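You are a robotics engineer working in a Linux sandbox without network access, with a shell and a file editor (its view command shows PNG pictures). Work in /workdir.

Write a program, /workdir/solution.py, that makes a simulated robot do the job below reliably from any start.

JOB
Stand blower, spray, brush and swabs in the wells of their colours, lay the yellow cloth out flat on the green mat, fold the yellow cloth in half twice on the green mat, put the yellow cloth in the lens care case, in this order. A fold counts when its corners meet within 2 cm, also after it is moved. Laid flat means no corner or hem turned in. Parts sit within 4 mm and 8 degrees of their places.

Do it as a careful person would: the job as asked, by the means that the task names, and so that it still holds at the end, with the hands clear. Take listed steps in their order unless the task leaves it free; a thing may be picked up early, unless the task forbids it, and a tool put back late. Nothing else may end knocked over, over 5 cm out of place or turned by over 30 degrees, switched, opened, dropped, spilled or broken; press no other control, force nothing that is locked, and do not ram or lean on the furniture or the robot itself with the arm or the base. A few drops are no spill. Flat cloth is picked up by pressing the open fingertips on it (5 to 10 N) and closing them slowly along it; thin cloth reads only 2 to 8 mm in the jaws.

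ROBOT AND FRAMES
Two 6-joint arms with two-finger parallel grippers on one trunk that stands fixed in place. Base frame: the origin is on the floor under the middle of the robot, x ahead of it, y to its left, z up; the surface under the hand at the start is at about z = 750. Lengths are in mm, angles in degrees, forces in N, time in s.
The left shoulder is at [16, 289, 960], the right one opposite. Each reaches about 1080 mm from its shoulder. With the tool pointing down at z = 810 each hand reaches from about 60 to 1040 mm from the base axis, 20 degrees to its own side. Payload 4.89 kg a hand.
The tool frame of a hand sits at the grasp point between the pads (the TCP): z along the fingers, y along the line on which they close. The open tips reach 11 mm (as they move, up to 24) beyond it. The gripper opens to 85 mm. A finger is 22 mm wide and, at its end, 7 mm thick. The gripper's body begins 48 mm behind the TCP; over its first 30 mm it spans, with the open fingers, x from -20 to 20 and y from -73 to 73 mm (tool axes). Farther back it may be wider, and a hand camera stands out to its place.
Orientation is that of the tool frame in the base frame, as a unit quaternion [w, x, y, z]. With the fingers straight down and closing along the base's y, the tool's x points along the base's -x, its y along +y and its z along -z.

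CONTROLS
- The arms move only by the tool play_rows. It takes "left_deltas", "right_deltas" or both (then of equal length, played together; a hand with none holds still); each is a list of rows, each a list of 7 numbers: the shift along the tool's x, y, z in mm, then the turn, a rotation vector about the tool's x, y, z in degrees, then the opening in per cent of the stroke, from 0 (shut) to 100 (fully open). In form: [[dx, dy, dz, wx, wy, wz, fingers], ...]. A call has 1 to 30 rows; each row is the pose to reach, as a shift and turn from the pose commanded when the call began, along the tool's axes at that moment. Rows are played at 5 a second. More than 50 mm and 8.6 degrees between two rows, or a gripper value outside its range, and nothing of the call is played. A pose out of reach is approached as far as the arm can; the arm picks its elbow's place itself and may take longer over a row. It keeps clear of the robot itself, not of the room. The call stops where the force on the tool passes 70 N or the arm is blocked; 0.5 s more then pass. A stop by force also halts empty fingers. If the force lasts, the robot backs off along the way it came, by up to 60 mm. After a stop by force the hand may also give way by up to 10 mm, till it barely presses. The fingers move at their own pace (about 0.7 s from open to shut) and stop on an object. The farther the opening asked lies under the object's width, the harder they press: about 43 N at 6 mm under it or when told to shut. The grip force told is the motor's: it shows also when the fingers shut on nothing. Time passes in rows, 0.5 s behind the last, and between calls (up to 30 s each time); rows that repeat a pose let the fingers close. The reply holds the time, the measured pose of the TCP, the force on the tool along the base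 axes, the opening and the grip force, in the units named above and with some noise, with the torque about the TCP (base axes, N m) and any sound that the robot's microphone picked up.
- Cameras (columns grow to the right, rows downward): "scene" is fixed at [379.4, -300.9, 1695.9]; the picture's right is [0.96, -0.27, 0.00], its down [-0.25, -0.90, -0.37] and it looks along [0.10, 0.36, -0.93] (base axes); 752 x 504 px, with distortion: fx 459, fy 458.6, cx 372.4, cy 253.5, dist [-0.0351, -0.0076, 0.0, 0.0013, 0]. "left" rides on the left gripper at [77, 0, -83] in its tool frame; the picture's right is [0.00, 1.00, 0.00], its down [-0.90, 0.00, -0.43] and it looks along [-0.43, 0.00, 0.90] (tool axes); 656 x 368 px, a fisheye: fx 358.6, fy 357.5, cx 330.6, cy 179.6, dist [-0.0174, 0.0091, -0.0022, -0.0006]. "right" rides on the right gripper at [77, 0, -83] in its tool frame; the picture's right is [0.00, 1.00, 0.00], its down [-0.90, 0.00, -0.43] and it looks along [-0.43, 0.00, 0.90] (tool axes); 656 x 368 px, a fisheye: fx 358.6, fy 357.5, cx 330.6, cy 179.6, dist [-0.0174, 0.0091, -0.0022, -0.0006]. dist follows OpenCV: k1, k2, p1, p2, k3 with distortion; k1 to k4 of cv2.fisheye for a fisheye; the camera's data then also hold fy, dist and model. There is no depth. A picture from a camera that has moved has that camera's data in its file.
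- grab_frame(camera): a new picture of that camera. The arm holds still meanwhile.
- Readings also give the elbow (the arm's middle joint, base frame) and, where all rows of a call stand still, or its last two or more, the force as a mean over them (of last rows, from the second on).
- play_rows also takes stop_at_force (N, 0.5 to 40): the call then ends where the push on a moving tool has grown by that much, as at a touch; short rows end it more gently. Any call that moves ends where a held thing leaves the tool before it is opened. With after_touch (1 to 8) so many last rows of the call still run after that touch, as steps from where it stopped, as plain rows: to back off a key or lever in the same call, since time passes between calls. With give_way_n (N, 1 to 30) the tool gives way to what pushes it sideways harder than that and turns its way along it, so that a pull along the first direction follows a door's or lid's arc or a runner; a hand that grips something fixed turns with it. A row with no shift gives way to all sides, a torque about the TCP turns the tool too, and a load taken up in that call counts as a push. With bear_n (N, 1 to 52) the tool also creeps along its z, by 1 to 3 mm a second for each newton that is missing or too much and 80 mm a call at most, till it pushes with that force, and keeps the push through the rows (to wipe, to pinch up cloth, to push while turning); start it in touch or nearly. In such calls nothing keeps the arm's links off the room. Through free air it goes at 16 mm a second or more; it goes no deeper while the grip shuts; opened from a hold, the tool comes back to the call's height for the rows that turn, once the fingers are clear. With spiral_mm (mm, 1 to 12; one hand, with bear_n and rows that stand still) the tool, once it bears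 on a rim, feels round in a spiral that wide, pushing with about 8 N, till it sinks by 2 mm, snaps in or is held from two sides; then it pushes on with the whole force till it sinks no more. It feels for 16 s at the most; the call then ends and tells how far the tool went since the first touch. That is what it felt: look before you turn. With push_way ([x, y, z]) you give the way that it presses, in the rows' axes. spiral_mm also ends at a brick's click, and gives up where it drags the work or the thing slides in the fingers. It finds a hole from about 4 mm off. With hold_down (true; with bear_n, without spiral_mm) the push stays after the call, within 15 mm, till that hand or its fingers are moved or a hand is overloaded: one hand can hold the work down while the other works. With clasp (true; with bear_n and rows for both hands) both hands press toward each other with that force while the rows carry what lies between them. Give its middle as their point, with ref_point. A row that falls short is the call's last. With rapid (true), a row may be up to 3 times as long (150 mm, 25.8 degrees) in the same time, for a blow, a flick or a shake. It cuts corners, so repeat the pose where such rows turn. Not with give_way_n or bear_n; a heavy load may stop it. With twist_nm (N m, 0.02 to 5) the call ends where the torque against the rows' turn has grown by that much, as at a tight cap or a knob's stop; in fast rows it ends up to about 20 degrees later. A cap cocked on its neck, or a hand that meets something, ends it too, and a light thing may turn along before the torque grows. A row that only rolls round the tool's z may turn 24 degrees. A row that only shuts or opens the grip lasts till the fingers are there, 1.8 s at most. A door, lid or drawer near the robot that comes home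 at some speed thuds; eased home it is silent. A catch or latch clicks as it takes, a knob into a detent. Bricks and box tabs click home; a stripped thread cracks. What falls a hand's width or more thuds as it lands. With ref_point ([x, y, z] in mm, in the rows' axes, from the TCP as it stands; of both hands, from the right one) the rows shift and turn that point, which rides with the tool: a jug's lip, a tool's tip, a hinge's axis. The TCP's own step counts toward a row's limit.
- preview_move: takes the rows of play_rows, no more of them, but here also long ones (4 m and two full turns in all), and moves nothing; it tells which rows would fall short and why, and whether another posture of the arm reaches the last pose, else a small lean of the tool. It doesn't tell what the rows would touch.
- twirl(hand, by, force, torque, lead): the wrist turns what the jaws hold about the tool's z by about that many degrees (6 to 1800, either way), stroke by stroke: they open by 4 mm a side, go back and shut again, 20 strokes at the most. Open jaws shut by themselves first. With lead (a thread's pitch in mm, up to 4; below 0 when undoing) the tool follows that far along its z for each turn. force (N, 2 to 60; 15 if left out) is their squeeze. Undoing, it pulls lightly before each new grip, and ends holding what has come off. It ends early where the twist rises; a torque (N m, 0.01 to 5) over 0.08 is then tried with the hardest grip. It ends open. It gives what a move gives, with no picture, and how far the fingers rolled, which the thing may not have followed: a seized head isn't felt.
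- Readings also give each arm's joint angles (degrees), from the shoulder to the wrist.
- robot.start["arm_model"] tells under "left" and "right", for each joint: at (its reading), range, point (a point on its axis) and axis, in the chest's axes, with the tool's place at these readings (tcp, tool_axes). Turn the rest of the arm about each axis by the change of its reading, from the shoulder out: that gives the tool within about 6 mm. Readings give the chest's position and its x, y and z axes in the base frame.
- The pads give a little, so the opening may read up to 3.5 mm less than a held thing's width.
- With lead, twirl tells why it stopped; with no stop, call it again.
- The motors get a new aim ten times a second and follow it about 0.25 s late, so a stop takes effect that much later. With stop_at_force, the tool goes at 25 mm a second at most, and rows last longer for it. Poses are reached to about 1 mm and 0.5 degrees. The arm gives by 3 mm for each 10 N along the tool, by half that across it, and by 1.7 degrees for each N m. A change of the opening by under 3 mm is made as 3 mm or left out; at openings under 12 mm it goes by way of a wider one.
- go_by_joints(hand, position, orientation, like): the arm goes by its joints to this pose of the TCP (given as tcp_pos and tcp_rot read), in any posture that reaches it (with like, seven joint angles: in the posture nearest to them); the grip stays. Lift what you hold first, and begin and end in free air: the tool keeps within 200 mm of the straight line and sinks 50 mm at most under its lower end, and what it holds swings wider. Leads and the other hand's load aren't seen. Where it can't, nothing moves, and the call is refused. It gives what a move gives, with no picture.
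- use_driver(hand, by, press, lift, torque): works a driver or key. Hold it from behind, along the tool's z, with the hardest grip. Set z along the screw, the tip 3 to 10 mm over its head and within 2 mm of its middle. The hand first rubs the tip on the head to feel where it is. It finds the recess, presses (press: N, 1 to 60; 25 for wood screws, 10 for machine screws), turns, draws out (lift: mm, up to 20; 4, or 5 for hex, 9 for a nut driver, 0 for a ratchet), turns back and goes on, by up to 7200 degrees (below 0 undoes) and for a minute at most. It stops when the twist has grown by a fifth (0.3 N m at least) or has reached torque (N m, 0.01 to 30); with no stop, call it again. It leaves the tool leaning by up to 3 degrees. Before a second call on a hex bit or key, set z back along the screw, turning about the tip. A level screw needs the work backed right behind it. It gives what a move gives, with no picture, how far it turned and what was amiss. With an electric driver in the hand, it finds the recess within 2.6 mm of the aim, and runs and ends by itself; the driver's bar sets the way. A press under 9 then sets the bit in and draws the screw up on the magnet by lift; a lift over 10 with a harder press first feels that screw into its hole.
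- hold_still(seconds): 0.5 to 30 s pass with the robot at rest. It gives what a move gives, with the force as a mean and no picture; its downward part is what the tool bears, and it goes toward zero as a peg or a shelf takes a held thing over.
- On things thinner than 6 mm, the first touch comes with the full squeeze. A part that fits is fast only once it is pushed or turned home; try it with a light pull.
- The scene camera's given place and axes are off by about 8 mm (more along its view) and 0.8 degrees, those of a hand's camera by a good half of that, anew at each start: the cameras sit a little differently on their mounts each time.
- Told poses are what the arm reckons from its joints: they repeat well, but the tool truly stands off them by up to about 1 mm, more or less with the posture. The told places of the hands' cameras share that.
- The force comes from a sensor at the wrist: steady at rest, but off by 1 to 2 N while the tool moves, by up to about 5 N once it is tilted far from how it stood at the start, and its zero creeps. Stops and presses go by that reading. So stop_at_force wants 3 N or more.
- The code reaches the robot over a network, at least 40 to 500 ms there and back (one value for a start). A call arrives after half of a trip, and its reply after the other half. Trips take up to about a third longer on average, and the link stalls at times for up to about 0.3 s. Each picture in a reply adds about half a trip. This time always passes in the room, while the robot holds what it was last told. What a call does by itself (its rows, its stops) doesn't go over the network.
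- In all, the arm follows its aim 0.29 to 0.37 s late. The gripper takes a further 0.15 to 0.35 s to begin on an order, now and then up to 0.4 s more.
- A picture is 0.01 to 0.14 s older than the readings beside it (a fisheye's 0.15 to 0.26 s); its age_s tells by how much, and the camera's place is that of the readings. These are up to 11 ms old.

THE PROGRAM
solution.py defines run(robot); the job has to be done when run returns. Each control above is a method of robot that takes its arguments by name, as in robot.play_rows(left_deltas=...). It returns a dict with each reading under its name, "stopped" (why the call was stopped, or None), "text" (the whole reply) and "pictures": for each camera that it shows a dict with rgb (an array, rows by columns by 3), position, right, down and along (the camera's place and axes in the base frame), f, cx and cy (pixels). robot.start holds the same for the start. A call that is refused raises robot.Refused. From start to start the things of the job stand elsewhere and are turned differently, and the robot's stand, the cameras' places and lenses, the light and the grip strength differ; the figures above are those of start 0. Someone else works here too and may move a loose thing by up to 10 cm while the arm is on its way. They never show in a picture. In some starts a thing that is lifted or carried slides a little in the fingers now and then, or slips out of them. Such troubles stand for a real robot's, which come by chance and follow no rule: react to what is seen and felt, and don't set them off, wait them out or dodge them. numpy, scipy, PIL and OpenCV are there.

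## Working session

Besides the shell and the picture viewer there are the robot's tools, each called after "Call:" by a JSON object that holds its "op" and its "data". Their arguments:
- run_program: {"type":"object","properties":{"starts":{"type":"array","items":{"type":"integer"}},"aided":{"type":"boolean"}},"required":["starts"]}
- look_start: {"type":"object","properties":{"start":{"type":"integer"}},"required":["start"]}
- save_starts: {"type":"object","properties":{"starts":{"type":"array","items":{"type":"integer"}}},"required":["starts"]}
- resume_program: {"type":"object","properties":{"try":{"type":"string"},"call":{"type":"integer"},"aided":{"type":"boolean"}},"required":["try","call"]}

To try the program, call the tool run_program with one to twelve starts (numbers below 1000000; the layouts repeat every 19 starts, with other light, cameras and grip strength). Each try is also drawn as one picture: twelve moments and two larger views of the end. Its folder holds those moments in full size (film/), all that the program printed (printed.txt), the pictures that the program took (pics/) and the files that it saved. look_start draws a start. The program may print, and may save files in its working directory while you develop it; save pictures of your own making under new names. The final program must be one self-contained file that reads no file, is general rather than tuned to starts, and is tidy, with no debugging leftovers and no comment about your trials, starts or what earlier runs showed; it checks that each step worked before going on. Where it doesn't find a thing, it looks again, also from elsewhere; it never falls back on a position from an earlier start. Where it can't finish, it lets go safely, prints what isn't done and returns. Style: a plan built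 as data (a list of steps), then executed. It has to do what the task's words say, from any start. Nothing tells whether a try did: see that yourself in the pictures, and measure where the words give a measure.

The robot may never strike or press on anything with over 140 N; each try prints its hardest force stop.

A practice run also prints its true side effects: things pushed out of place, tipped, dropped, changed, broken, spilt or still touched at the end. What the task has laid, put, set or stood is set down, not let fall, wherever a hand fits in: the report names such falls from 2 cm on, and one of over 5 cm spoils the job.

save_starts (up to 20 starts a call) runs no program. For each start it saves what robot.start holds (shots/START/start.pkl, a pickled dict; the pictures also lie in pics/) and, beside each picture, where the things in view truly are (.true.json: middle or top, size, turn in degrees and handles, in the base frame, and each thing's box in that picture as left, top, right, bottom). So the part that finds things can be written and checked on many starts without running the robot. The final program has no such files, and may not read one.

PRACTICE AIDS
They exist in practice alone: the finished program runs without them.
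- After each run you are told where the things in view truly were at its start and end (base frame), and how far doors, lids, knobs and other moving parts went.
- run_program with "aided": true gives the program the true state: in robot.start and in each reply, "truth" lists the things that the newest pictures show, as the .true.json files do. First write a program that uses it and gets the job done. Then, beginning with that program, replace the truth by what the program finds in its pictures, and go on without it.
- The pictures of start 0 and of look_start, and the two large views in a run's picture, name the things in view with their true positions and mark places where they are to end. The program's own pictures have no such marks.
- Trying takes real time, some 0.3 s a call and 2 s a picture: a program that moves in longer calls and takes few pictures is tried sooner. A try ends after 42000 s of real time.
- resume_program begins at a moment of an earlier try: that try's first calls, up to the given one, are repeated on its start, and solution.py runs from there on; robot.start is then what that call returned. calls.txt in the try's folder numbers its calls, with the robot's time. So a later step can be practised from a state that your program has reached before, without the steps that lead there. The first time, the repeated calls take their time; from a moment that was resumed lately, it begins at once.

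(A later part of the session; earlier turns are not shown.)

Call:
{"op": "run_program", "data": {"starts": [247,249,251,254,255,258,260,261,262,263,264,265]}}

```text
start 247: the program ran to its end; ended at 1946 s after 748 calls; force stops 0; side effects: none; picture: runs/046_start247/film.png
truly, at the start (base frame, mm): lens care case middle [581.0, 244.0, 766.0], turned -1.0 degrees; orange air blower middle [425.0, -238.0, 799.0], turned 104.0 degrees; blue spray bottle middle [510.0, -295.0, 791.0], turned 121.0 degrees; green lens brush middle [509.0, -173.0, 794.0], turned -173.0 degrees; purple swab tube middle [445.0, -330.0, 787.0], turned 134.0 degrees; yellow cloth middle [618.0, -223.0, 764.0], its own corners [[629.0, -134.0, 751.0], [566.0, -193.0, 751.0], [543.0, -328.0, 751.0], [720.0, -211.0, 751.0]], 39% lying open; green mat top [544.0, 60.0, 752.0], turned -90.0 degrees; lens care case top [580.0, 206.0, 757.0], turned -1.0 degrees; lens cap middle [783.0, -383.0, 822.0], turned -78.0 degrees; focus ring middle [792.0, -381.0, 822.0], turned to 20.0 degrees (shut 0.0, open 120.0); tilt foot middle [826.0, -306.0, 857.0], turned -78.0 degrees; rubber foot middle [880.0, -395.0, 868.0], turned -78.0 degrees; console power button middle [824.0, 107.0, 788.0], slid to -0.0 (shut 0.0, open 2.0); rubber foot middle [831.0, -172.0, 868.0], turned -78.0 degrees; projector middle [917.0, -270.0, 810.0], turned -78.0 degrees; red video plug middle [568.0, -653.0, 756.0], turned 0.0 degrees
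truly, at the end (base frame, mm): lens care case middle [580.0, 244.0, 766.0], turned -1.0 degrees; orange air blower middle [514.0, 345.0, 805.0], turned 134.0 degrees; blue spray bottle middle [564.0, 344.0, 797.0], turned 129.0 degrees; green lens brush middle [608.0, 343.0, 800.0], turned -171.0 degrees; purple swab tube middle [653.0, 342.0, 793.0], turned 137.0 degrees; yellow cloth middle [569.0, 34.0, 756.0], its own corners [[446.0, -82.0, 755.0], [684.0, -67.0, 759.0], [677.0, 100.0, 774.0], [466.0, 163.0, 753.0]], 86% lying open; green mat top [544.0, 60.0, 752.0], turned -90.0 degrees; lens care case top [579.0, 207.0, 758.0], turned -1.0 degrees; white power plug middle [441.0, -653.0, 755.0], turned 0.0 degrees; white power plug middle [483.0, -653.0, 755.0], turned 0.0 degrees; red video plug middle [526.0, -653.0, 756.0], turned 0.0 degrees; folded orange t-shirt middle [258.0, 790.0, 771.0], turned 1.0 degrees; red video plug middle [568.0, -653.0, 756.0], turned 0.0 degrees; folded orange t-shirt middle [255.0, 781.0, 750.0], turned -1.0 degrees; white power lead middle [462.0, -781.0, 753.0]; red video lead middle [547.0, -781.0, 753.0]
truly, parts that move: focus ring turns from 0 (shut) to 120 (open) degrees: 20 at the start, 20 to 20 on the way, 20 at the end; console power button slides from 0 (shut) to 2 (open) mm: -0 at the start, -0 to -0 on the way, -0 at the end
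16 s, done: look over the table
71 s, done: stand the blower in its well
106 s, done: stand the spray in its well
148 s, done: stand the brush in its well
180 s, done: stand the swabs in its well
215 s, done: make room on the mat
218 s, done: check the items before the cloth
485 s, done: lay the cloth out flat
530 s, done: fold the cloth in half
601 s, done: fold the cloth in half again
742 s, setback: put the cloth in the case: the hands get no hold
749 s, done: make room on the mat
753 s, done: check the items before the cloth
967 s, done: lay the cloth out flat
1010 s, done: fold the cloth in half
1082 s, done: fold the cloth in half again
1136 s, setback: put the cloth in the case: the cloth does not lie folded in the tray
1139 s, done: make room on the mat
1142 s, done: check the items before the cloth
Cannot lay the cloth out flat: the yellow cloth does not lie flat
Not done: lay the cloth out flat; fold the cloth in half; fold the cloth in half again; put the cloth in the case; put the case back in its place; check the items; check the cloth

start 249: the program ran to its end; ended at 1424 s after 573 calls; force stops 0; side effects: none; picture: runs/046_start249/film.png
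truly, at the start (base frame, mm): lens care case middle [632.0, 308.0, 765.0], turned 0.0 degrees; orange air blower middle [570.0, -324.0, 799.0], turned -5.0 degrees; blue spray bottle middle [489.0, -293.0, 791.0], turned -83.0 degrees; green lens brush middle [546.0, -163.0, 794.0], turned 32.0 degrees; purple swab tube middle [628.0, -374.0, 787.0], turned 69.0 degrees; yellow cloth middle [674.0, -245.0, 764.0], its own corners [[681.0, -145.0, 751.0], [633.0, -225.0, 751.0], [621.0, -288.0, 782.0], [767.0, -212.0, 753.0]], 33% lying open; green mat top [594.0, 60.0, 752.0], turned -90.0 degrees; lens care case top [632.0, 270.0, 757.0], turned 0.0 degrees; lens cap middle [833.0, -383.0, 822.0], turned -78.0 degrees; focus ring middle [842.0, -381.0, 822.0], turned to 20.0 degrees (shut 0.0, open 120.0); console power button middle [874.0, 107.0, 788.0], slid to -0.0 (shut 0.0, open 2.0); tilt foot middle [876.0, -306.0, 857.0], turned -77.0 degrees; white power plug middle [491.0, -653.0, 755.0], turned 0.0 degrees; white power plug middle [533.0, -653.0, 755.0], turned 0.0 degrees; red video plug middle [576.0, -653.0, 756.0], turned 0.0 degrees; red video plug middle [618.0, -653.0, 756.0], turned 0.0 degrees
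truly, at the end (base frame, mm): lens care case middle [629.0, 308.0, 766.0], turned 1.0 degrees; orange air blower middle [560.0, 406.0, 804.0], turned -6.0 degrees; blue spray bottle middle [610.0, 406.0, 797.0], turned -82.0 degrees; green lens brush middle [654.0, 407.0, 799.0], turned 33.0 degrees; purple swab tube middle [699.0, 407.0, 792.0], turned 75.0 degrees; yellow cloth middle [551.0, 77.0, 760.0], its own corners [[603.0, 173.0, 752.0], [489.0, 141.0, 757.0], [465.0, -52.0, 753.0], [672.0, 0.0, 753.0]], 71% lying open; green mat top [594.0, 60.0, 752.0], turned -90.0 degrees; lens care case top [629.0, 270.0, 757.0], turned 1.0 degrees; white power plug middle [491.0, -653.0, 755.0], turned 0.0 degrees; white power plug middle [533.0, -653.0, 755.0], turned 0.0 degrees; folded orange t-shirt middle [308.0, 790.0, 771.0], turned 1.0 degrees; folded orange t-shirt middle [305.0, 781.0, 750.0], turned -1.0 degrees; red video plug middle [576.0, -653.0, 756.0], turned 0.0 degrees; red video plug middle [618.0, -653.0, 756.0], turned 0.0 degrees; white power lead middle [512.0, -781.0, 753.0]
truly, parts that move: focus ring turns from 0 (shut) to 120 (open) degrees: 20 at the start, 20 to 20 on the way, 20 at the end; console power button slides from 0 (shut) to 2 (open) mm: -0 at the start, -0 to -0 on the way, -0 at the end
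14 s, done: look over the table
96 s, done: stand the blower in its well
147 s, done: stand the spray in its well
194 s, done: stand the brush in its well
270 s, done: stand the swabs in its well
298 s, done: make room on the mat
300 s, done: check the items before the cloth
422 s, done: lay the cloth out flat
460 s, done: fold the cloth in half
526 s, done: fold the cloth in half again
582 s, setback: put the cloth in the case: a hem lies 18 mm inside the others
587 s, done: make room on the mat
590 s, done: check the items before the cloth
Cannot lay the cloth out flat: the yellow cloth does not lie flat
Not done: lay the cloth out flat; fold the cloth in half; fold the cloth in half again; put the cloth in the case; put the case back in its place; check the items; check the cloth

start 251: the program ran to its end; ended at 1880 s after 765 calls; force stops 0; side effects: none; picture: runs/046_start251/film.png
truly, at the start (base frame, mm): lens care case middle [523.0, 428.0, 764.0], turned 93.0 degrees; orange air blower middle [439.0, -151.0, 799.0], turned -53.0 degrees; blue spray bottle middle [507.0, -338.0, 791.0], turned -77.0 degrees; green lens brush middle [398.0, -89.0, 794.0], turned 117.0 degrees; purple swab tube middle [481.0, -261.0, 787.0], turned 85.0 degrees; yellow cloth middle [589.0, -212.0, 765.0], its own corners [[587.0, -122.0, 751.0], [534.0, -188.0, 751.0], [537.0, -277.0, 759.0], [685.0, -175.0, 753.0]], 35% lying open; green mat top [494.0, 110.0, 752.0], turned -90.0 degrees; lens care case top [560.0, 430.0, 755.0], turned 93.0 degrees; rubber foot middle [781.0, -122.0, 868.0], turned -78.0 degrees; console power button middle [774.0, 157.0, 788.0], slid to -0.0 (shut 0.0, open 2.0); tilt foot middle [776.0, -256.0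, 857.0], turned -78.0 degrees; lens cap middle [733.0, -333.0, 822.0], turned -78.0 degrees; focus ring middle [742.0, -331.0, 822.0], turned to 20.0 degrees (shut 0.0, open 120.0); games console middle [908.0, 265.0, 777.0], turned -90.0 degrees; rubber foot middle [830.0, -345.0, 868.0], turned -78.0 degrees; dust filter middle [865.0, -75.0, 817.0], turned -78.0 degrees
truly, at the end (base frame, mm): lens care case middle [522.0, 423.0, 764.0], turned 93.0 degrees; orange air blower middle [427.0, 350.0, 804.0], turned -45.0 degrees; blue spray bottle middle [424.0, 400.0, 796.0], turned -62.0 degrees; green lens brush middle [423.0, 445.0, 799.0], turned 118.0 degrees; purple swab tube middle [421.0, 488.0, 792.0], turned 86.0 degrees; yellow cloth middle [565.0, 425.0, 760.0], its own corners [[629.0, 372.0, 768.0], [624.0, 367.0, 767.0], [627.0, 370.0, 762.0], [619.0, 372.0, 759.0]], 27% lying open; green mat top [494.0, 110.0, 752.0], turned -90.0 degrees; lens care case top [559.0, 425.0, 755.0], turned 93.0 degrees; white power plug middle [391.0, -603.0, 755.0], turned 0.0 degrees; white power plug middle [433.0, -603.0, 755.0], turned 0.0 degrees; red video plug middle [476.0, -603.0, 756.0], turned 0.0 degrees; red video plug middle [518.0, -603.0, 756.0], turned 0.0 degrees; white power lead middle [412.0, -731.0, 753.0]; red video lead middle [497.0, -731.0, 753.0]; folded orange t-shirt middle [208.0, 840.0, 771.0], turned 1.0 degrees; folded orange t-shirt middle [205.0, 831.0, 750.0], turned -1.0 degrees
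truly, parts that move: console power button slides from 0 (shut) to 2 (open) mm: -0 at the start, -0 to -0 on the way, -0 at the end; focus ring turns from 0 (shut) to 120 (open) degrees: 20 at the start, 20 to 20 on the way, 20 at the end
14 s, done: look over the table
87 s, done: stand the blower in its well
145 s, done: stand the spray in its well
194 s, done: stand the brush in its well
225 s, done: stand the swabs in its well
229 s, done: make room on the mat
234 s, done: check the items before the cloth
386 s, done: lay the cloth out flat
426 s, done: fold the cloth in half
487 s, setback: fold the cloth in half again: a hem lies 29 mm inside the others
491 s, done: make room on the mat
496 s, done: check the items before the cloth
654 s, done: lay the cloth out flat
695 s, done: fold the cloth in half
757 s, setback: fold the cloth in half again: a hem lies 20 mm inside the others
762 s, done: make room on the mat
766 s, done: check the items before the cloth
938 s, done: lay the cloth out flat
978 s, done: fold the cloth in half
1040 s, setback: fold the cloth in half again: a hem lies 20 mm inside the others
1045 s, done: make room on the mat
1049 s, done: check the items before the cloth
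1277 s, done: lay the cloth out flat
1317 s, done: fold the cloth in half
1384 s, done: fold the cloth in half again
1439 s, setback: put the cloth in the case: a hem lies 18 mm inside the others
1444 s, done: make room on the mat
1448 s, done: check the items before the cloth
1700 s, done: lay the cloth out flat
1739 s, done: fold the cloth in half
1806 s, done: fold the cloth in half again
1866 s, done: put the cloth in the case
1866 s, done: put the case back in its place
1870 s, done: check the items
1877 s, done: check the cloth
The job is done.

start 254: the program ran to its end; ended at 740 s after 334 calls; force stops 1, the hardest at 103 N; side effects: none; picture: runs/046_start254/film.png
truly, at the start (base frame, mm): lens care case middle [563.0, 177.0, 766.0], turned -19.0 degrees; orange air blower middle [470.0, -236.0, 799.0], turned 100.0 degrees; blue spray bottle middle [474.0, -469.0, 791.0], turned -47.0 degrees; green lens brush middle [466.0, -300.0, 794.0], turned 124.0 degrees; purple swab tube middle [518.0, -341.0, 787.0], turned -135.0 degrees; yellow cloth middle [618.0, -301.0, 767.0], its own corners [[630.0, -200.0, 751.0], [580.0, -280.0, 751.0], [547.0, -412.0, 751.0], [713.0, -288.0, 755.0]], 35% lying open; green mat top [544.0, 10.0, 752.0], turned -90.0 degrees; lens care case top [551.0, 141.0, 757.0], turned -19.0 degrees; lens cap middle [783.0, -433.0, 822.0], turned -78.0 degrees; focus ring middle [792.0, -431.0, 822.0], turned to 20.0 degrees (shut 0.0, open 120.0); tilt foot middle [826.0, -356.0, 857.0], turned -78.0 degrees; console power button middle [824.0, 57.0, 788.0], slid to -0.0 (shut 0.0, open 2.0); white power plug middle [483.0, -703.0, 755.0], turned 0.0 degrees; white power plug middle [441.0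, -703.0, 755.0], turned 0.0 degrees; red video plug middle [526.0, -703.0, 756.0], turned 0.0 degrees; red video plug middle [568.0, -703.0, 756.0], turned 0.0 degrees
truly, at the end (base frame, mm): lens care case middle [562.0, 177.0, 766.0], turned -19.0 degrees; orange air blower middle [530.0, 293.0, 805.0], turned 74.0 degrees; blue spray bottle middle [578.0, 276.0, 797.0], turned -1.0 degrees; green lens brush middle [620.0, 261.0, 800.0], turned 172.0 degrees; purple swab tube middle [661.0, 247.0, 793.0], turned -139.0 degrees; yellow cloth middle [550.0, 139.0, 762.0], its own corners [[472.0, 104.0, 764.0], [475.0, 102.0, 762.0], [483.0, 98.0, 760.0], [476.0, 111.0, 767.0]], 27% lying open; green mat top [544.0, 10.0, 752.0], turned -90.0 degrees; lens care case top [550.0, 141.0, 757.0], turned -19.0 degrees; white power plug middle [441.0, -703.0, 755.0], turned 0.0 degrees; folded orange t-shirt middle [258.0, 740.0, 771.0], turned 1.0 degrees; folded orange t-shirt middle [255.0, 731.0, 750.0], turned -1.0 degrees; white power plug middle [483.0, -703.0, 755.0], turned 0.0 degrees; red video plug middle [526.0, -703.0, 756.0], turned 0.0 degrees; red video plug middle [568.0, -703.0, 756.0], turned 0.0 degrees; white power lead middle [462.0, -831.0, 753.0]
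truly, parts that move: focus ring turns from 0 (shut) to 120 (open) degrees: 20 at the start, 20 to 20 on the way, 20 at the end; console power button slides from 0 (shut) to 2 (open) mm: -0 at the start, -0 to -0 on the way, -0 at the end
14 s, done: look over the table
171 s, done: stand the blower in its well
204 s, done: stand the spray in its well
234 s, done: stand the brush in its well
292 s, done: stand the swabs in its well
325 s, done: make room on the mat
328 s, done: check the items before the cloth
543 s, done: lay the cloth out flat
584 s, done: fold the cloth in half
646 s, done: fold the cloth in half again
703 s, done: put the cloth in the case
730 s, done: put the case back in its place
733 s, done: check the items
736 s, done: check the cloth
The job is done.

start 255: the program ran to its end; ended at 792 s after 305 calls; force stops 0; side effects: none; picture: runs/046_start255/film.png
truly, at the start (base frame, mm): lens care case middle [535.0, 241.0, 766.0], turned 98.0 degrees; orange air blower middle [434.0, -193.0, 799.0], turned -11.0 degrees; blue spray bottle middle [387.0, -275.0, 791.0], turned -33.0 degrees; green lens brush middle [414.0, -354.0, 794.0], turned 131.0 degrees; purple swab tube middle [521.0, -438.0, 787.0], turned 177.0 degrees; yellow cloth middle [576.0, -239.0, 766.0], its own corners [[583.0, -146.0, 751.0], [531.0, -217.0, 751.0], [508.0, -351.0, 751.0], [670.0, -214.0, 754.0]], 37% lying open; green mat top [494.0, 60.0, 752.0], turned -90.0 degrees; lens care case top [572.0, 246.0, 757.0], turned 98.0 degrees; console power button middle [774.0, 107.0, 788.0], slid to -0.0 (shut 0.0, open 2.0); lens cap middle [733.0, -383.0, 822.0], turned -78.0 degrees; focus ring middle [742.0, -381.0, 822.0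], turned to 20.0 degrees (shut 0.0, open 120.0); tilt foot middle [776.0, -306.0, 857.0], turned -78.0 degrees; rubber foot middle [830.0, -395.0, 868.0], turned -78.0 degrees; rubber foot middle [781.0, -172.0, 868.0], turned -78.0 degrees; games console middle [908.0, 215.0, 777.0], turned -90.0 degrees; dust filter middle [865.0, -125.0, 817.0], turned -78.0 degrees
truly, at the end (base frame, mm): lens care case middle [536.0, 237.0, 766.0], turned 98.0 degrees; orange air blower middle [449.0, 155.0, 807.0], turned -5.0 degrees; blue spray bottle middle [442.0, 205.0, 799.0], turned -130.0 degrees; green lens brush middle [435.0, 250.0, 801.0], turned 130.0 degrees; purple swab tube middle [429.0, 293.0, 793.0], turned 176.0 degrees; yellow cloth middle [579.0, 238.0, 761.0], its own corners [[647.0, 197.0, 758.0], [643.0, 188.0, 759.0], [646.0, 186.0, 767.0], [641.0, 190.0, 771.0]], 27% lying open; green mat top [494.0, 60.0, 752.0], turned -90.0 degrees; lens care case top [573.0, 242.0, 757.0], turned 98.0 degrees; white power plug middle [391.0, -653.0, 755.0], turned 0.0 degrees; white power plug middle [433.0, -653.0, 755.0], turned 0.0 degrees; red video plug middle [476.0, -653.0, 756.0], turned 0.0 degrees; red video plug middle [518.0, -653.0, 756.0], turned 0.0 degrees; white power lead middle [412.0, -781.0, 753.0]; folded orange t-shirt middle [208.0, 790.0, 771.0], turned 1.0 degrees; folded orange t-shirt middle [205.0, 781.0, 750.0], turned -1.0 degrees; red video lead middle [497.0, -781.0, 753.0]
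truly, parts that move: console power button slides from 0 (shut) to 2 (open) mm: -0 at the start, -0 to -0 on the way, -0 at the end; focus ring turns from 0 (shut) to 120 (open) degrees: 20 at the start, 20 to 20 on the way, 20 at the end
17 s, done: look over the table
76 s, done: stand the blower in its well
233 s, done: stand the spray in its well
272 s, done: stand the brush in its well
313 s, done: stand the swabs in its well
357 s, done: make room on the mat
362 s, done: check the items before the cloth
544 s, done: lay the cloth out flat
591 s, done: fold the cloth in half
668 s, done: fold the cloth in half again
743 s, done: put the cloth in the case
775 s, done: put the case back in its place
780 s, done: check the items
788 s, done: check the cloth
The job is done.

start 258: the program ran to its end; ended at 1947 s after 781 calls; force stops 0; side effects: none; picture: runs/046_start258/film.png
truly, at the start (base frame, mm): lens care case middle [635.0, 244.0, 766.0], turned -118.0 degrees; orange air blower middle [485.0, -208.0, 799.0], turned -145.0 degrees; blue spray bottle middle [476.0, -394.0, 791.0], turned -52.0 degrees; green lens brush middle [478.0, -319.0, 794.0], turned -140.0 degrees; purple swab tube middle [405.0, -113.0, 787.0], turned 56.0 degrees; yellow cloth middle [648.0, -225.0, 767.0], its own corners [[638.0, -135.0, 751.0], [592.0, -211.0, 751.0], [638.0, -351.0, 788.0], [716.0, -186.0, 753.0]], 37% lying open; green mat top [544.0, 60.0, 752.0], turned -90.0 degrees; lens care case top [602.0, 262.0, 757.0], turned -118.0 degrees; console power button middle [824.0, 107.0, 788.0], slid to -0.0 (shut 0.0, open 2.0); lens cap middle [783.0, -383.0, 822.0], turned -78.0 degrees; focus ring middle [792.0, -381.0,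 822.0], turned to 20.0 degrees (shut 0.0, open 120.0); tilt foot middle [826.0, -306.0, 857.0], turned -77.0 degrees; rubber foot middle [831.0, -172.0, 868.0], turned -78.0 degrees; games console middle [958.0, 215.0, 777.0], turned -90.0 degrees; rubber foot middle [880.0, -395.0, 868.0], turned -78.0 degrees; remote control middle [770.0, 500.0, 759.0], turned -6.0 degrees
truly, at the end (base frame, mm): lens care case middle [634.0, 246.0, 766.0], turned -119.0 degrees; orange air blower middle [753.0, 260.0, 805.0], turned -147.0 degrees; blue spray bottle middle [729.0, 216.0, 798.0], turned -49.0 degrees; green lens brush middle [708.0, 177.0, 802.0], turned -148.0 degrees; purple swab tube middle [688.0, 137.0, 796.0], turned 53.0 degrees; yellow cloth middle [602.0, 77.0, 758.0], its own corners [[687.0, 54.0, 760.0], [496.0, 155.0, 753.0], [472.0, 23.0, 753.0], [705.0, -43.0, 759.0]], 63% lying open; green mat top [544.0, 60.0, 752.0], turned -90.0 degrees; lens care case top [601.0, 264.0, 757.0], turned -119.0 degrees; white power plug middle [441.0, -653.0, 755.0], turned 0.0 degrees; white power plug middle [483.0, -653.0, 755.0], turned 0.0 degrees; red video plug middle [526.0, -653.0, 756.0], turned 0.0 degrees; red video plug middle [568.0, -653.0, 756.0], turned 0.0 degrees; folded orange t-shirt middle [258.0, 790.0, 771.0], turned 1.0 degrees; folded orange t-shirt middle [255.0, 781.0, 750.0], turned -1.0 degrees; white power lead middle [462.0, -781.0, 753.0]; red video lead middle [547.0, -781.0, 753.0]
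truly, parts that move: console power button slides from 0 (shut) to 2 (open) mm: -0 at the start, -0 to -0 on the way, -0 at the end; focus ring turns from 0 (shut) to 120 (open) degrees: 20 at the start, 20 to 20 on the way, 20 at the end
14 s, done: look over the table
68 s, done: stand the blower in its well
127 s, done: stand the spray in its well
166 s, done: stand the brush in its well
194 s, done: stand the swabs in its well
231 s, done: make room on the mat
235 s, done: check the items before the cloth
319 s, done: lay the cloth out flat
360 s, done: fold the cloth in half
424 s, setback: fold the cloth in half again: a hem lies 18 mm inside the others
428 s, done: make room on the mat
432 s, done: check the items before the cloth
664 s, done: lay the cloth out flat
706 s, done: fold the cloth in half
736 s, setback: fold the cloth in half again: stopped in row 7 (right hand): the held thing left the tool; the commanded pose is now the measured one
760 s, done: make room on the mat
764 s, done: check the items before the cloth
1242 s, done: lay the cloth out flat
1284 s, done: fold the cloth in half
1322 s, setback: fold the cloth in half again: the folded cloth measures 129 by 216 mm
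1329 s, done: make room on the mat
1333 s, done: check the items before the cloth
Cannot lay the cloth out flat: it takes too long
Not done: lay the cloth out flat; fold the cloth in half; fold the cloth in half again; put the cloth in the case; put the case back in its place; check the items; check the cloth

start 260: the program ran to its end; ended at 1978 s after 795 calls; force stops 0; side effects: none; picture: runs/046_start260/film.png
truly, at the start (base frame, mm): lens care case middle [686.0, 236.0, 766.0], turned 17.0 degrees; orange air blower middle [633.0, -134.0, 799.0], turned -4.0 degrees; blue spray bottle middle [664.0, -414.0, 791.0], turned -11.0 degrees; green lens brush middle [640.0, -336.0, 794.0], turned 91.0 degrees; purple swab tube middle [512.0, -217.0, 787.0], turned 13.0 degrees; yellow cloth middle [704.0, -283.0, 767.0], its own corners [[706.0, -197.0, 751.0], [660.0, -270.0, 751.0], [655.0, -398.0, 754.0], [789.0, -246.0, 752.0]], 34% lying open; green mat top [644.0, 60.0, 752.0], turned -90.0 degrees; lens care case top [697.0, 200.0, 757.0], turned 17.0 degrees
truly, at the end (base frame, mm): lens care case middle [691.0, 236.0, 766.0], turned 18.0 degrees; orange air blower middle [597.0, 310.0, 805.0], turned 1.0 degrees; blue spray bottle middle [645.0, 325.0, 797.0], turned -7.0 degrees; green lens brush middle [687.0, 338.0, 800.0], turned 99.0 degrees; purple swab tube middle [729.0, 352.0, 793.0], turned 17.0 degrees; yellow cloth middle [643.0, 60.0, 760.0], its own corners [[775.0, -39.0, 753.0], [571.0, 31.0, 753.0], [600.0, 179.0, 753.0], [571.0, 39.0, 753.0]], 32% lying open; green mat top [644.0, 60.0, 752.0], turned -90.0 degrees; lens care case top [703.0, 200.0, 758.0], turned 18.0 degrees; white power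 plug middle [541.0, -653.0, 755.0], turned 0.0 degrees; folded orange t-shirt middle [358.0, 790.0, 771.0], turned 1.0 degrees; folded orange t-shirt middle [355.0, 781.0, 750.0], turned -1.0 degrees; white power plug middle [583.0, -653.0, 755.0], turned 0.0 degrees; red video plug middle [626.0, -653.0, 756.0], turned 0.0 degrees; white power lead middle [562.0, -781.0, 753.0]; red video plug middle [668.0, -653.0, 756.0], turned 0.0 degrees
truly, parts that move: focus ring turns from 0 (shut) to 120 (open) degrees: 20 at the start, 20 to 20 on the way, 20 at the end; console power button slides from 0 (shut) to 2 (open) mm: -0 at the start, -0 to -0 on the way, -0 at the end; brown spares box lid flap turns from 90 (shut) to 0 (open) degrees: 0 at the start, 0 to 0 on the way, 0 at the end; brown spares box right lid wing turns from 90 (shut) to 0 (open) degrees: 0 at the start, 0 to 0 on the way, 0 at the end
15 s, done: look over the table
68 s, done: stand the blower in its well
165 s, done: stand the spray in its well
260 s, done: stand the brush in its well
290 s, done: stand the swabs in its well
325 s, done: make room on the mat
328 s, done: check the items before the cloth
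492 s, done: lay the cloth out flat
534 s, done: fold the cloth in half
601 s, done: fold the cloth in half again
655 s, setback: put the cloth in the case: a hem lies 30 mm inside the others
658 s, done: make room on the mat
662 s, done: check the items before the cloth
849 s, done: lay the cloth out flat
892 s, done: fold the cloth in half
963 s, setback: fold the cloth in half again: a hem lies 25 mm inside the others
968 s, done: make room on the mat
971 s, done: check the items before the cloth
1230 s, done: lay the cloth out flat
1269 s, done: fold the cloth in half
1302 s, setback: fold the cloth in half again: stopped in row 6 (left hand): the held thing left the tool; the commanded pose is now the measured one
1330 s, done: make room on the mat
1334 s, done: check the items before the cloth
1637 s, done: lay the cloth out flat
1679 s, done: fold the cloth in half
1736 s, setback: fold the cloth in half again: the folded cloth measures 133 by 131 mm
1744 s, done: make room on the mat
1747 s, done: check the items before the cloth
Cannot lay the cloth out flat: it takes too long
Not done: lay the cloth out flat; fold the cloth in half; fold the cloth in half again; put the cloth in the case; put the case back in its place; check the items; check the cloth

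start 261: the program ran to its end; ended at 690 s after 312 calls; force stops 0; side effects: none; picture: runs/046_start261/film.png
truly, at the start (base frame, mm): lens care case middle [593.0, 179.0, 766.0], turned 41.0 degrees; orange air blower middle [369.0, -424.0, 799.0], turned -86.0 degrees; blue spray bottle middle [392.0, -312.0, 791.0], turned 153.0 degrees; green lens brush middle [392.0, -261.0, 794.0], turned -102.0 degrees; purple swab tube middle [485.0, -331.0, 787.0], turned 89.0 degrees; yellow cloth middle [565.0, -315.0, 765.0], its own corners [[552.0, -213.0, 751.0], [506.0, -296.0, 751.0], [501.0, -393.0, 788.0], [642.0, -314.0, 751.0]], 32% lying open; green mat top [494.0, 10.0, 752.0], turned -90.0 degrees; lens care case top [618.0, 151.0, 757.0], turned 41.0 degrees; lens cap middle [733.0, -433.0, 822.0], turned -78.0 degrees; focus ring middle [742.0, -431.0, 822.0], turned to 20.0 degrees (shut 0.0, open 120.0); console power button middle [774.0, 57.0, 788.0], slid to -0.0 (shut 0.0, open 2.0); tilt foot middle [776.0, -356.0, 857.0], turned -77.0 degrees; rubber foot middle [830.0, -445.0, 868.0], turned -78.0 degrees; red video plug middle [518.0, -703.0, 756.0], turned 0.0 degrees; red video plug middle [476.0, -703.0, 756.0], turned 0.0 degrees; white power plug middle [433.0, -703.0, 755.0], turned 0.0 degrees
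truly, at the end (base frame, mm): lens care case middle [592.0, 179.0, 766.0], turned 42.0 degrees; orange air blower middle [476.0, 207.0, 806.0], turned -87.0 degrees; blue spray bottle middle [513.0, 240.0, 798.0], turned 121.0 degrees; green lens brush middle [546.0, 270.0, 800.0], turned -106.0 degrees; purple swab tube middle [579.0, 299.0, 793.0], turned 119.0 degrees; yellow cloth middle [617.0, 149.0, 761.0], its own corners [[614.0, 65.0, 767.0], [610.0, 73.0, 759.0], [608.0, 69.0, 761.0], [611.0, 67.0, 767.0]], 28% lying open; green mat top [494.0, 10.0, 752.0], turned -90.0 degrees; lens care case top [617.0, 151.0, 757.0], turned 42.0 degrees; white power plug middle [391.0, -703.0, 755.0], turned 0.0 degrees; white power plug middle [433.0, -703.0, 755.0], turned 0.0 degrees; red video plug middle [476.0, -703.0, 756.0], turned 0.0 degrees; folded orange t-shirt middle [208.0, 740.0, 771.0], turned 1.0 degrees; red video plug middle [518.0, -703.0, 756.0], turned 0.0 degrees; folded orange t-shirt middle [205.0, 731.0, 750.0], turned -1.0 degrees; white power lead middle [412.0, -831.0, 753.0]; red video lead middle [497.0, -831.0, 753.0]
truly, parts that move: focus ring turns from 0 (shut) to 120 (open) degrees: 20 at the start, 20 to 20 on the way, 20 at the end; console power button slides from 0 (shut) to 2 (open) mm: -0 at the start, -0 to -0 on the way, -0 at the end
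14 s, done: look over the table
64 s, done: stand the blower in its well
144 s, done: stand the spray in its well
175 s, done: stand the brush in its well
207 s, done: stand the swabs in its well
248 s, done: make room on the mat
251 s, done: check the items before the cloth
490 s, done: lay the cloth out flat
530 s, done: fold the cloth in half
595 s, done: fold the cloth in half again
651 s, done: put the cloth in the case
680 s, done: put the case back in its place
683 s, done: check the items
687 s, done: check the cloth
The job is done.

start 262: the program ran to its end; ended at 1656 s after 729 calls; force stops 0; side effects: none; picture: runs/046_start262/film.png
truly, at the start (base frame, mm): lens care case middle [516.0, 356.0, 764.0], turned 20.0 degrees; orange air blower middle [426.0, -242.0, 799.0], turned -129.0 degrees; blue spray bottle middle [417.0, -390.0, 791.0], turned 133.0 degrees; green lens brush middle [384.0, -331.0, 794.0], turned -175.0 degrees; purple swab tube middle [484.0, -167.0, 787.0], turned 22.0 degrees; yellow cloth middle [568.0, -329.0, 764.0], its own corners [[554.0, -231.0, 751.0], [510.0, -308.0, 751.0], [509.0, -442.0, 751.0], [653.0, -320.0, 751.0]], 39% lying open; green mat top [494.0, 10.0, 752.0], turned -90.0 degrees; lens care case top [529.0, 320.0, 755.0], turned 20.0 degrees; tilt foot middle [776.0, -356.0, 857.0], turned -77.0 degrees; lens cap middle [733.0, -433.0, 822.0], turned -78.0 degrees; focus ring middle [742.0, -431.0, 822.0], turned to 20.0 degrees (shut 0.0, open 120.0); rubber foot middle [781.0, -222.0, 868.0], turned -78.0 degrees; rubber foot middle [830.0, -445.0, 868.0], turned -78.0 degrees; console power button middle [774.0, 57.0, 788.0], slid to -0.0 (shut 0.0, open 2.0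); projector middle [867.0, -320.0, 810.0], turned -78.0 degrees; remote control middle [720.0, 450.0, 759.0], turned -6.0 degrees
truly, at the end (base frame, mm): lens care case middle [511.0, 357.0, 764.0], turned 21.0 degrees; orange air blower middle [412.0, 425.0, 804.0], turned -129.0 degrees; blue spray bottle middle [459.0, 442.0, 796.0], turned 131.0 degrees; green lens brush middle [501.0, 458.0, 799.0], turned -177.0 degrees; purple swab tube middle [543.0, 474.0, 792.0], turned 27.0 degrees; yellow cloth middle [525.0, 319.0, 759.0], its own corners [[492.0, 244.0, 767.0], [489.0, 245.0, 766.0], [492.0, 244.0, 761.0], [491.0, 250.0, 758.0]], 27% lying open; green mat top [494.0, 10.0, 752.0], turned -90.0 degrees; lens care case top [524.0, 322.0, 755.0], turned 21.0 degrees; white power plug middle [391.0, -703.0, 755.0], turned 0.0 degrees; white power plug middle [433.0, -703.0, 755.0], turned 0.0 degrees; red video plug middle [476.0, -703.0, 756.0], turned 0.0 degrees; folded orange t-shirt middle [208.0, 740.0, 771.0], turned 1.0 degrees; red video plug middle [518.0, -703.0, 756.0], turned 0.0 degrees; folded orange t-shirt middle [205.0, 731.0, 750.0], turned -1.0 degrees; white power lead middle [412.0, -831.0, 753.0]; red video lead middle [497.0, -831.0, 753.0]
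truly, parts that move: focus ring turns from 0 (shut) to 120 (open) degrees: 20 at the start, 20 to 20 on the way, 20 at the end; console power button slides from 0 (shut) to 2 (open) mm: -0 at the start, -0 to -0 on the way, -0 at the end
13 s, done: look over the table
82 s, done: stand the blower in its well
138 s, done: stand the spray in its well
170 s, done: stand the brush in its well
200 s, done: stand the swabs in its well
203 s, done: make room on the mat
206 s, done: check the items before the cloth
291 s, done: lay the cloth out flat
330 s, done: fold the cloth in half
388 s, done: fold the cloth in half again
435 s, setback: put the cloth in the case: the cloth does not lie folded in the tray
438 s, done: make room on the mat
440 s, done: check the items before the cloth
694 s, done: lay the cloth out flat
733 s, done: fold the cloth in half
769 s, setback: fold the cloth in half again: the folded cloth measures 124 by 220 mm
775 s, done: make room on the mat
778 s, done: check the items before the cloth
998 s, done: lay the cloth out flat
1038 s, done: fold the cloth in half
1085 s, setback: fold the cloth in half again: the folded cloth measures 135 by 131 mm
1091 s, done: make room on the mat
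1094 s, done: check the items before the cloth
1491 s, done: lay the cloth out flat
1531 s, done: fold the cloth in half
1594 s, done: fold the cloth in half again
1646 s, done: put the cloth in the case
1646 s, done: put the case back in its place
1650 s, done: check the items
1653 s, done: check the cloth
The job is done.

start 263: the program ran to its end; ended at 1926 s after 806 calls; force stops 0; side effects: none; picture: runs/046_start263/film.png
truly, at the start (base frame, mm): lens care case middle [718.0, 335.0, 764.0], turned -176.0 degrees; orange air blower middle [590.0, -203.0, 799.0], turned -51.0 degrees; blue spray bottle middle [669.0, -206.0, 791.0], turned -21.0 degrees; green lens brush middle [670.0, -489.0, 794.0], turned 11.0 degrees; purple swab tube middle [626.0, -326.0, 787.0], turned 119.0 degrees; yellow cloth middle [785.0, -330.0, 765.0], its own corners [[777.0, -229.0, 751.0], [725.0, -305.0, 751.0], [754.0, -456.0, 770.0], [852.0, -302.0, 751.0]], 38% lying open; green mat top [694.0, 10.0, 752.0], turned -90.0 degrees; lens care case top [715.0, 373.0, 755.0], turned -176.0 degrees; lens cap middle [933.0, -433.0, 822.0], turned -78.0 degrees; focus ring middle [942.0, -431.0, 822.0], turned to 20.0 degrees (shut 0.0, open 120.0); tilt foot middle [976.0, -356.0, 857.0], turned -78.0 degrees; white power plug middle [633.0, -703.0, 755.0], turned 0.0 degrees; red video plug middle [676.0, -703.0, 756.0], turned 0.0 degrees; white power plug middle [591.0, -703.0, 755.0], turned 0.0 degrees; red video plug middle [718.0, -703.0, 756.0], turned 0.0 degrees
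truly, at the end (base frame, mm): lens care case middle [718.0, 335.0, 764.0], turned -176.0 degrees; orange air blower middle [793.0, 242.0, 804.0], turned -46.0 degrees; blue spray bottle middle [743.0, 239.0, 796.0], turned -20.0 degrees; green lens brush middle [698.0, 236.0, 799.0], turned 14.0 degrees; purple swab tube middle [654.0, 232.0, 792.0], turned 123.0 degrees; yellow cloth middle [667.0, -63.0, 769.0], its own corners [[704.0, -78.0, 759.0], [640.0, -163.0, 759.0], [699.0, -56.0, 753.0], [729.0, 41.0, 759.0]], 34% lying open; green mat top [694.0, 10.0, 752.0], turned -90.0 degrees; lens care case top [715.0, 373.0, 755.0], turned -176.0 degrees; folded orange t-shirt middle [408.0, 740.0, 771.0], turned 1.0 degrees; folded orange t-shirt middle [405.0, 731.0, 750.0], turned -1.0 degrees; brown spares box right lid wing middle [125.0, 656.0, 741.0], turned to 0.0 degrees (shut 90.0, open 0.0); brown spares box lid flap middle [221.0, 755.0, 741.0], turned to 0.0 degrees (shut 90.0, open 0.0); white power plug middle [591.0, -703.0, 755.0], turned 0.0 degrees; brown spares box lid middle [122.0, 755.0, 741.0], turned to -0.0 degrees (shut 90.0, open 0.0); white power plug middle [633.0, -703.0, 755.0], turned 0.0 degrees
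truly, parts that move: focus ring turns from 0 (shut) to 120 (open) degrees: 20 at the start, 20 to 20 on the way, 20 at the end; brown spares box right lid wing turns from 90 (shut) to 0 (open) degrees: 0 at the start, 0 to 0 on the way, 0 at the end; brown spares box lid flap turns from 90 (shut) to 0 (open) degrees: 0 at the start, 0 to 0 on the way, 0 at the end; brown spares box lid turns from 90 (shut) to 0 (open) degrees: -0 at the start, -0 to -0 on the way, -0 at the end; console power button slides from 0 (shut) to 2 (open) mm: -0 at the start, -0 to -0 on the way, -0 at the end
13 s, done: look over the table
68 s, done: stand the blower in its well
98 s, done: stand the spray in its well
158 s, done: stand the brush in its well
213 s, done: stand the swabs in its well
216 s, done: make room on the mat
219 s, done: check the items before the cloth
380 s, done: lay the cloth out flat
420 s, done: fold the cloth in half
485 s, setback: fold the cloth in half again: a hem lies 39 mm inside the others
489 s, done: make room on the mat
492 s, done: check the items before the cloth
708 s, done: lay the cloth out flat
748 s, done: fold the cloth in half
780 s, setback: fold the cloth in half again: stopped in row 11 (left hand): the held thing left the tool; the commanded pose is now the measured one
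808 s, done: make room on the mat
810 s, done: check the items before the cloth
1009 s, done: lay the cloth out flat
1044 s, done: fold the cloth in half
1107 s, setback: fold the cloth in half again: a hem lies 22 mm inside the others
1111 s, done: make room on the mat
1114 s, done: check the items before the cloth
1327 s, done: lay the cloth out flat
1367 s, done: fold the cloth in half
1433 s, setback: fold the cloth in half again: a hem lies 18 mm inside the others
1437 s, done: make room on the mat
1440 s, done: check the items before the cloth
Cannot lay the cloth out flat: it takes too long
Not done: lay the cloth out flat; fold the cloth in half; fold the cloth in half again; put the cloth in the case; put the case back in its place; check the items; check the cloth

start 264: the program ran to its end; ended at 479 s after 226 calls; force stops 0; side effects: none; picture: runs/046_start264/film.png
truly, at the start (base frame, mm): lens care case middle [797.0, 215.0, 765.0], turned 80.0 degrees; orange air blower middle [661.0, -475.0, 799.0], turned 91.0 degrees; blue spray bottle middle [587.0, -208.0, 791.0], turned -20.0 degrees; green lens brush middle [587.0, -262.0, 794.0], turned -132.0 degrees; purple swab tube middle [636.0, -199.0, 787.0], turned 93.0 degrees; yellow cloth middle [781.0, -315.0, 763.0], its own corners [[766.0, -223.0, 751.0], [715.0, -295.0, 751.0], [744.0, -444.0, 757.0], [883.0, -283.0, 751.0]], 43% lying open; green mat top [694.0, 10.0, 752.0], turned -90.0 degrees; lens care case top [834.0, 208.0, 757.0], turned 80.0 degrees; tilt foot middle [976.0, -356.0, 857.0], turned -78.0 degrees; lens cap middle [933.0, -433.0, 822.0], turned -78.0 degrees; focus ring middle [942.0, -431.0, 822.0], turned to 20.0 degrees (shut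 0.0, open 120.0); rubber foot middle [981.0, -222.0, 868.0], turned -78.0 degrees
truly, at the end (base frame, mm): lens care case middle [798.0, 213.0, 765.0], turned 80.0 degrees; orange air blower middle [689.0, 163.0, 806.0], turned 89.0 degrees; blue spray bottle middle [699.0, 213.0, 798.0], turned 12.0 degrees; green lens brush middle [706.0, 258.0, 800.0], turned -139.0 degrees; purple swab tube middle [714.0, 301.0, 792.0], turned 90.0 degrees; yellow cloth middle [831.0, 205.0, 761.0], its own corners [[880.0, 139.0, 762.0], [868.0, 142.0, 758.0], [879.0, 136.0, 758.0], [878.0, 135.0, 760.0]], 27% lying open; green mat top [694.0, 10.0, 752.0], turned -90.0 degrees; lens care case top [835.0, 206.0, 757.0], turned 80.0 degrees; folded orange t-shirt middle [408.0, 740.0, 771.0], turned 1.0 degrees; folded orange t-shirt middle [405.0, 731.0, 750.0], turned -1.0 degrees; brown spares box right lid wing middle [125.0, 656.0, 741.0], turned to 0.0 degrees (shut 90.0, open 0.0); brown spares box lid flap middle [221.0, 755.0, 741.0], turned to 0.0 degrees (shut 90.0, open 0.0); white power plug middle [591.0, -703.0, 755.0], turned 0.0 degrees; brown spares box lid middle [122.0, 755.0, 741.0], turned to -0.0 degrees (shut 90.0, open 0.0); white power plug middle [633.0, -703.0, 755.0], turned 0.0 degrees
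truly, parts that move: focus ring turns from 0 (shut) to 120 (open) degrees: 20 at the start, 20 to 20 on the way, 20 at the end; brown spares box right lid wing turns from 90 (shut) to 0 (open) degrees: 0 at the start, 0 to 0 on the way, 0 at the end; brown spares box lid flap turns from 90 (shut) to 0 (open) degrees: 0 at the start, 0 to 0 on the way, 0 at the end; brown spares box lid turns from 90 (shut) to 0 (open) degrees: -0 at the start, -0 to -0 on the way, -0 at the end; console power button slides from 0 (shut) to 2 (open) mm: -0 at the start, -0 to -0 on the way, -0 at the end
13 s, done: look over the table
65 s, done: stand the blower in its well
99 s, done: stand the spray in its well
128 s, done: stand the brush in its well
155 s, done: stand the swabs in its well
197 s, done: make room on the mat
204 s, done: check the items before the cloth
281 s, done: lay the cloth out flat
320 s, done: fold the cloth in half
381 s, done: fold the cloth in half again
438 s, done: put the cloth in the case
464 s, done: put the case back in its place
468 s, done: check the items
475 s, done: check the cloth
The job is done.

start 265: the program ran to its end; ended at 856 s after 368 calls; force stops 0; side effects: none; picture: runs/046_start265/film.png
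truly, at the start (base frame, mm): lens care case middle [513.0, 549.0, 764.0], turned 167.0 degrees; orange air blower middle [489.0, -274.0, 799.0], turned 163.0 degrees; blue spray bottle middle [579.0, -292.0, 791.0], turned 11.0 degrees; green lens brush middle [493.0, -43.0, 794.0], turned 140.0 degrees; purple swab tube middle [403.0, -245.0, 787.0], turned -176.0 degrees; yellow cloth middle [576.0, -195.0, 773.0], its own corners [[574.0, -117.0, 751.0], [551.0, -200.0, 751.0], [545.0, -308.0, 780.0], [663.0, -168.0, 752.0]], 29% lying open; green mat top [494.0, 160.0, 752.0], turned -90.0 degrees; lens care case top [521.0, 585.0, 755.0], turned 167.0 degrees; tilt foot middle [776.0, -206.0, 857.0], turned -78.0 degrees; rubber foot middle [781.0, -72.0, 868.0], turned -78.0 degrees; console power button middle [774.0, 207.0, 788.0], slid to -0.0 (shut 0.0, open 2.0); lens cap middle [733.0, -283.0, 822.0], turned -78.0 degrees; focus ring middle [742.0, -281.0, 822.0], turned to 20.0 degrees (shut 0.0, open 120.0); rubber foot middle [830.0, -295.0, 868.0], turned -78.0 degrees; games console middle [908.0, 315.0, 777.0], turned -90.0 degrees; projector middle [867.0, -170.0, 810.0], turned -78.0 degrees
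truly, at the end (base frame, mm): lens care case middle [513.0, 549.0, 764.0], turned 167.0 degrees; orange air blower middle [558.0, 438.0, 804.0], turned 139.0 degrees; blue spray bottle middle [509.0, 448.0, 796.0], turned 14.0 degrees; green lens brush middle [465.0, 459.0, 799.0], turned 142.0 degrees; purple swab tube middle [423.0, 468.0, 792.0], turned -176.0 degrees; yellow cloth middle [541.0, 157.0, 763.0], its own corners [[480.0, 124.0, 753.0], [508.0, 126.0, 753.0], [476.0, 169.0, 761.0], [479.0, 161.0, 753.0]], 24% lying open; green mat top [494.0, 160.0, 752.0], turned -90.0 degrees; lens care case top [521.0, 585.0, 755.0], turned 167.0 degrees; white power plug middle [391.0, -553.0, 755.0], turned 0.0 degrees; white power plug middle [433.0, -553.0, 755.0], turned 0.0 degrees; red video plug middle [476.0, -553.0, 756.0], turned 0.0 degrees; red video plug middle [518.0, -553.0, 756.0], turned 0.0 degrees; white power lead middle [412.0, -681.0, 753.0]; red video lead middle [497.0, -681.0, 753.0]; hub power knob middle [620.0, -760.0, 820.0], turned to 0.0 degrees (shut 0.0, open 90.0)
truly, parts that move: console power button slides from 0 (shut) to 2 (open) mm: -0 at the start, -0 to -0 on the way, -0 at the end; focus ring turns from 0 (shut) to 120 (open) degrees: 20 at the start, 20 to 20 on the way, 20 at the end; hub power knob turns from 0 (shut) to 90 (open) degrees: 0 at the start, 0 to 0 on the way, 0 at the end
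14 s, done: look over the table
68 s, done: stand the blower in its well
133 s, done: stand the spray in its well
164 s, done: stand the brush in its well
195 s, done: stand the swabs in its well
198 s, done: make room on the mat
200 s, done: check the items before the cloth
384 s, done: lay the cloth out flat
424 s, done: fold the cloth in half
461 s, setback: fold the cloth in half again: the yellow cloth
486 s, done: make room on the mat
488 s, done: check the items before the cloth
754 s, done: lay the cloth out flat
794 s, done: fold the cloth in half
Cannot fold the cloth in half again: row 1 steps farther than a row can; nothing moved
Not done: fold the cloth in half again; put the cloth in the case; put the case back in its place; check the items; check the cloth
```

```bash
cd /workdir; ls -la --time-style=full-iso runs/046_start247 runs/046_start264 | head -30; ls runs/046_start247/pics | wc -l; ls runs/046_start247/pics | head -8; head -30 runs/046_start264/calls.txt | cut -c1-200; cat runs/046_start264/pics/$(ls runs/046_start264/pics | grep json | sed -n 20p)
```

```text
runs/046_start247:
total 1768
drwxr-xr-x   4 agent agent    4096 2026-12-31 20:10:24.246000056 +0000 .
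drwxr-xr-x 220 agent agent   12288 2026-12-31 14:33:08.805333346 +0000 ..
-rw-r--r--   1 agent agent   16833 1970-01-01 00:00:00.000000000 +0000 calls.txt
drwxr-xr-x   2 agent agent    4096 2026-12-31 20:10:24.102000050 +0000 film
-rw-r--r--   1 agent agent 1639566 1970-01-01 00:00:00.000000000 +0000 film.png
drwxr-xr-x   2 agent agent   12288 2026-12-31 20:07:24.344426401 +0000 pics
-rw-r--r--   1 agent agent    1065 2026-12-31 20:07:42.869993249 +0000 printed.txt
-rw-r--r--   1 agent agent  110335 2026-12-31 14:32:16.148518203 +0000 solution.py

runs/046_start264:
total 1816
drwxr-xr-x   4 agent agent    4096 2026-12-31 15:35:57.029488642 +0000 .
drwxr-xr-x 220 agent agent   12288 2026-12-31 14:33:08.805333346 +0000 ..
-rw-r--r--   1 agent agent    4876 1970-01-01 00:00:00.000000000 +0000 calls.txt
drwxr-xr-x   2 agent agent    4096 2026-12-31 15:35:57.001488641 +0000 film
-rw-r--r--   1 agent agent 1710013 1970-01-01 00:00:00.000000000 +0000 film.png
drwxr-xr-x   2 agent agent    4096 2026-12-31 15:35:07.114567116 +0000 pics
-rw-r--r--   1 agent agent     547 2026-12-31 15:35:24.241487259 +0000 printed.txt
-rw-r--r--   1 agent agent  110335 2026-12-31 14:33:08.809978250 +0000 solution.py
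334
000_left.json
000_left.png
000_right.json
000_right.png
000_scene.json
000_scene.png
002_scene.json
002_scene.png
1 3.2 s play_rows
2 3.3 s grab_frame
3 6.6 s play_rows
4 6.6 s grab_frame
5 6.7 s grab_frame
6 9.8 s play_rows
7 9.8 s grab_frame
8 9.9 s grab_frame
9 12.9 s play_rows
10 13.0 s grab_frame
11 13.1 s grab_frame
12 34.3 s play_rows
13 40.3 s play_rows
14 40.4 s grab_frame
15 41.9 s play_rows
16 42.0 s grab_frame
17 43.2 s play_rows
18 46.6 s play_rows
19 48.5 s play_rows
20 54.7 s play_rows
21 54.8 s grab_frame
22 56.9 s play_rows
23 59.6 s play_rows
24 61.3 s play_rows
25 63.1 s play_rows
26 65.1 s play_rows
27 65.2 s grab_frame
28 70.4 s play_rows
29 75.4 s play_rows
30 75.4 s grab_frame
{"position": [592.7, -188.2, 950.0], "right": [0.998, -0.0632, 0.0035], "down": [-0.0587, -0.9036, 0.4244], "along": [-0.0237, -0.4238, -0.9055], "f": 358.6, "cx": 330.6, "cy": 179.6, "fy": 357.5, "dist": [-0.0174, 0.0091, -0.0022, -0.0006], "model": "fisheye", "age_s": 0.171}
```

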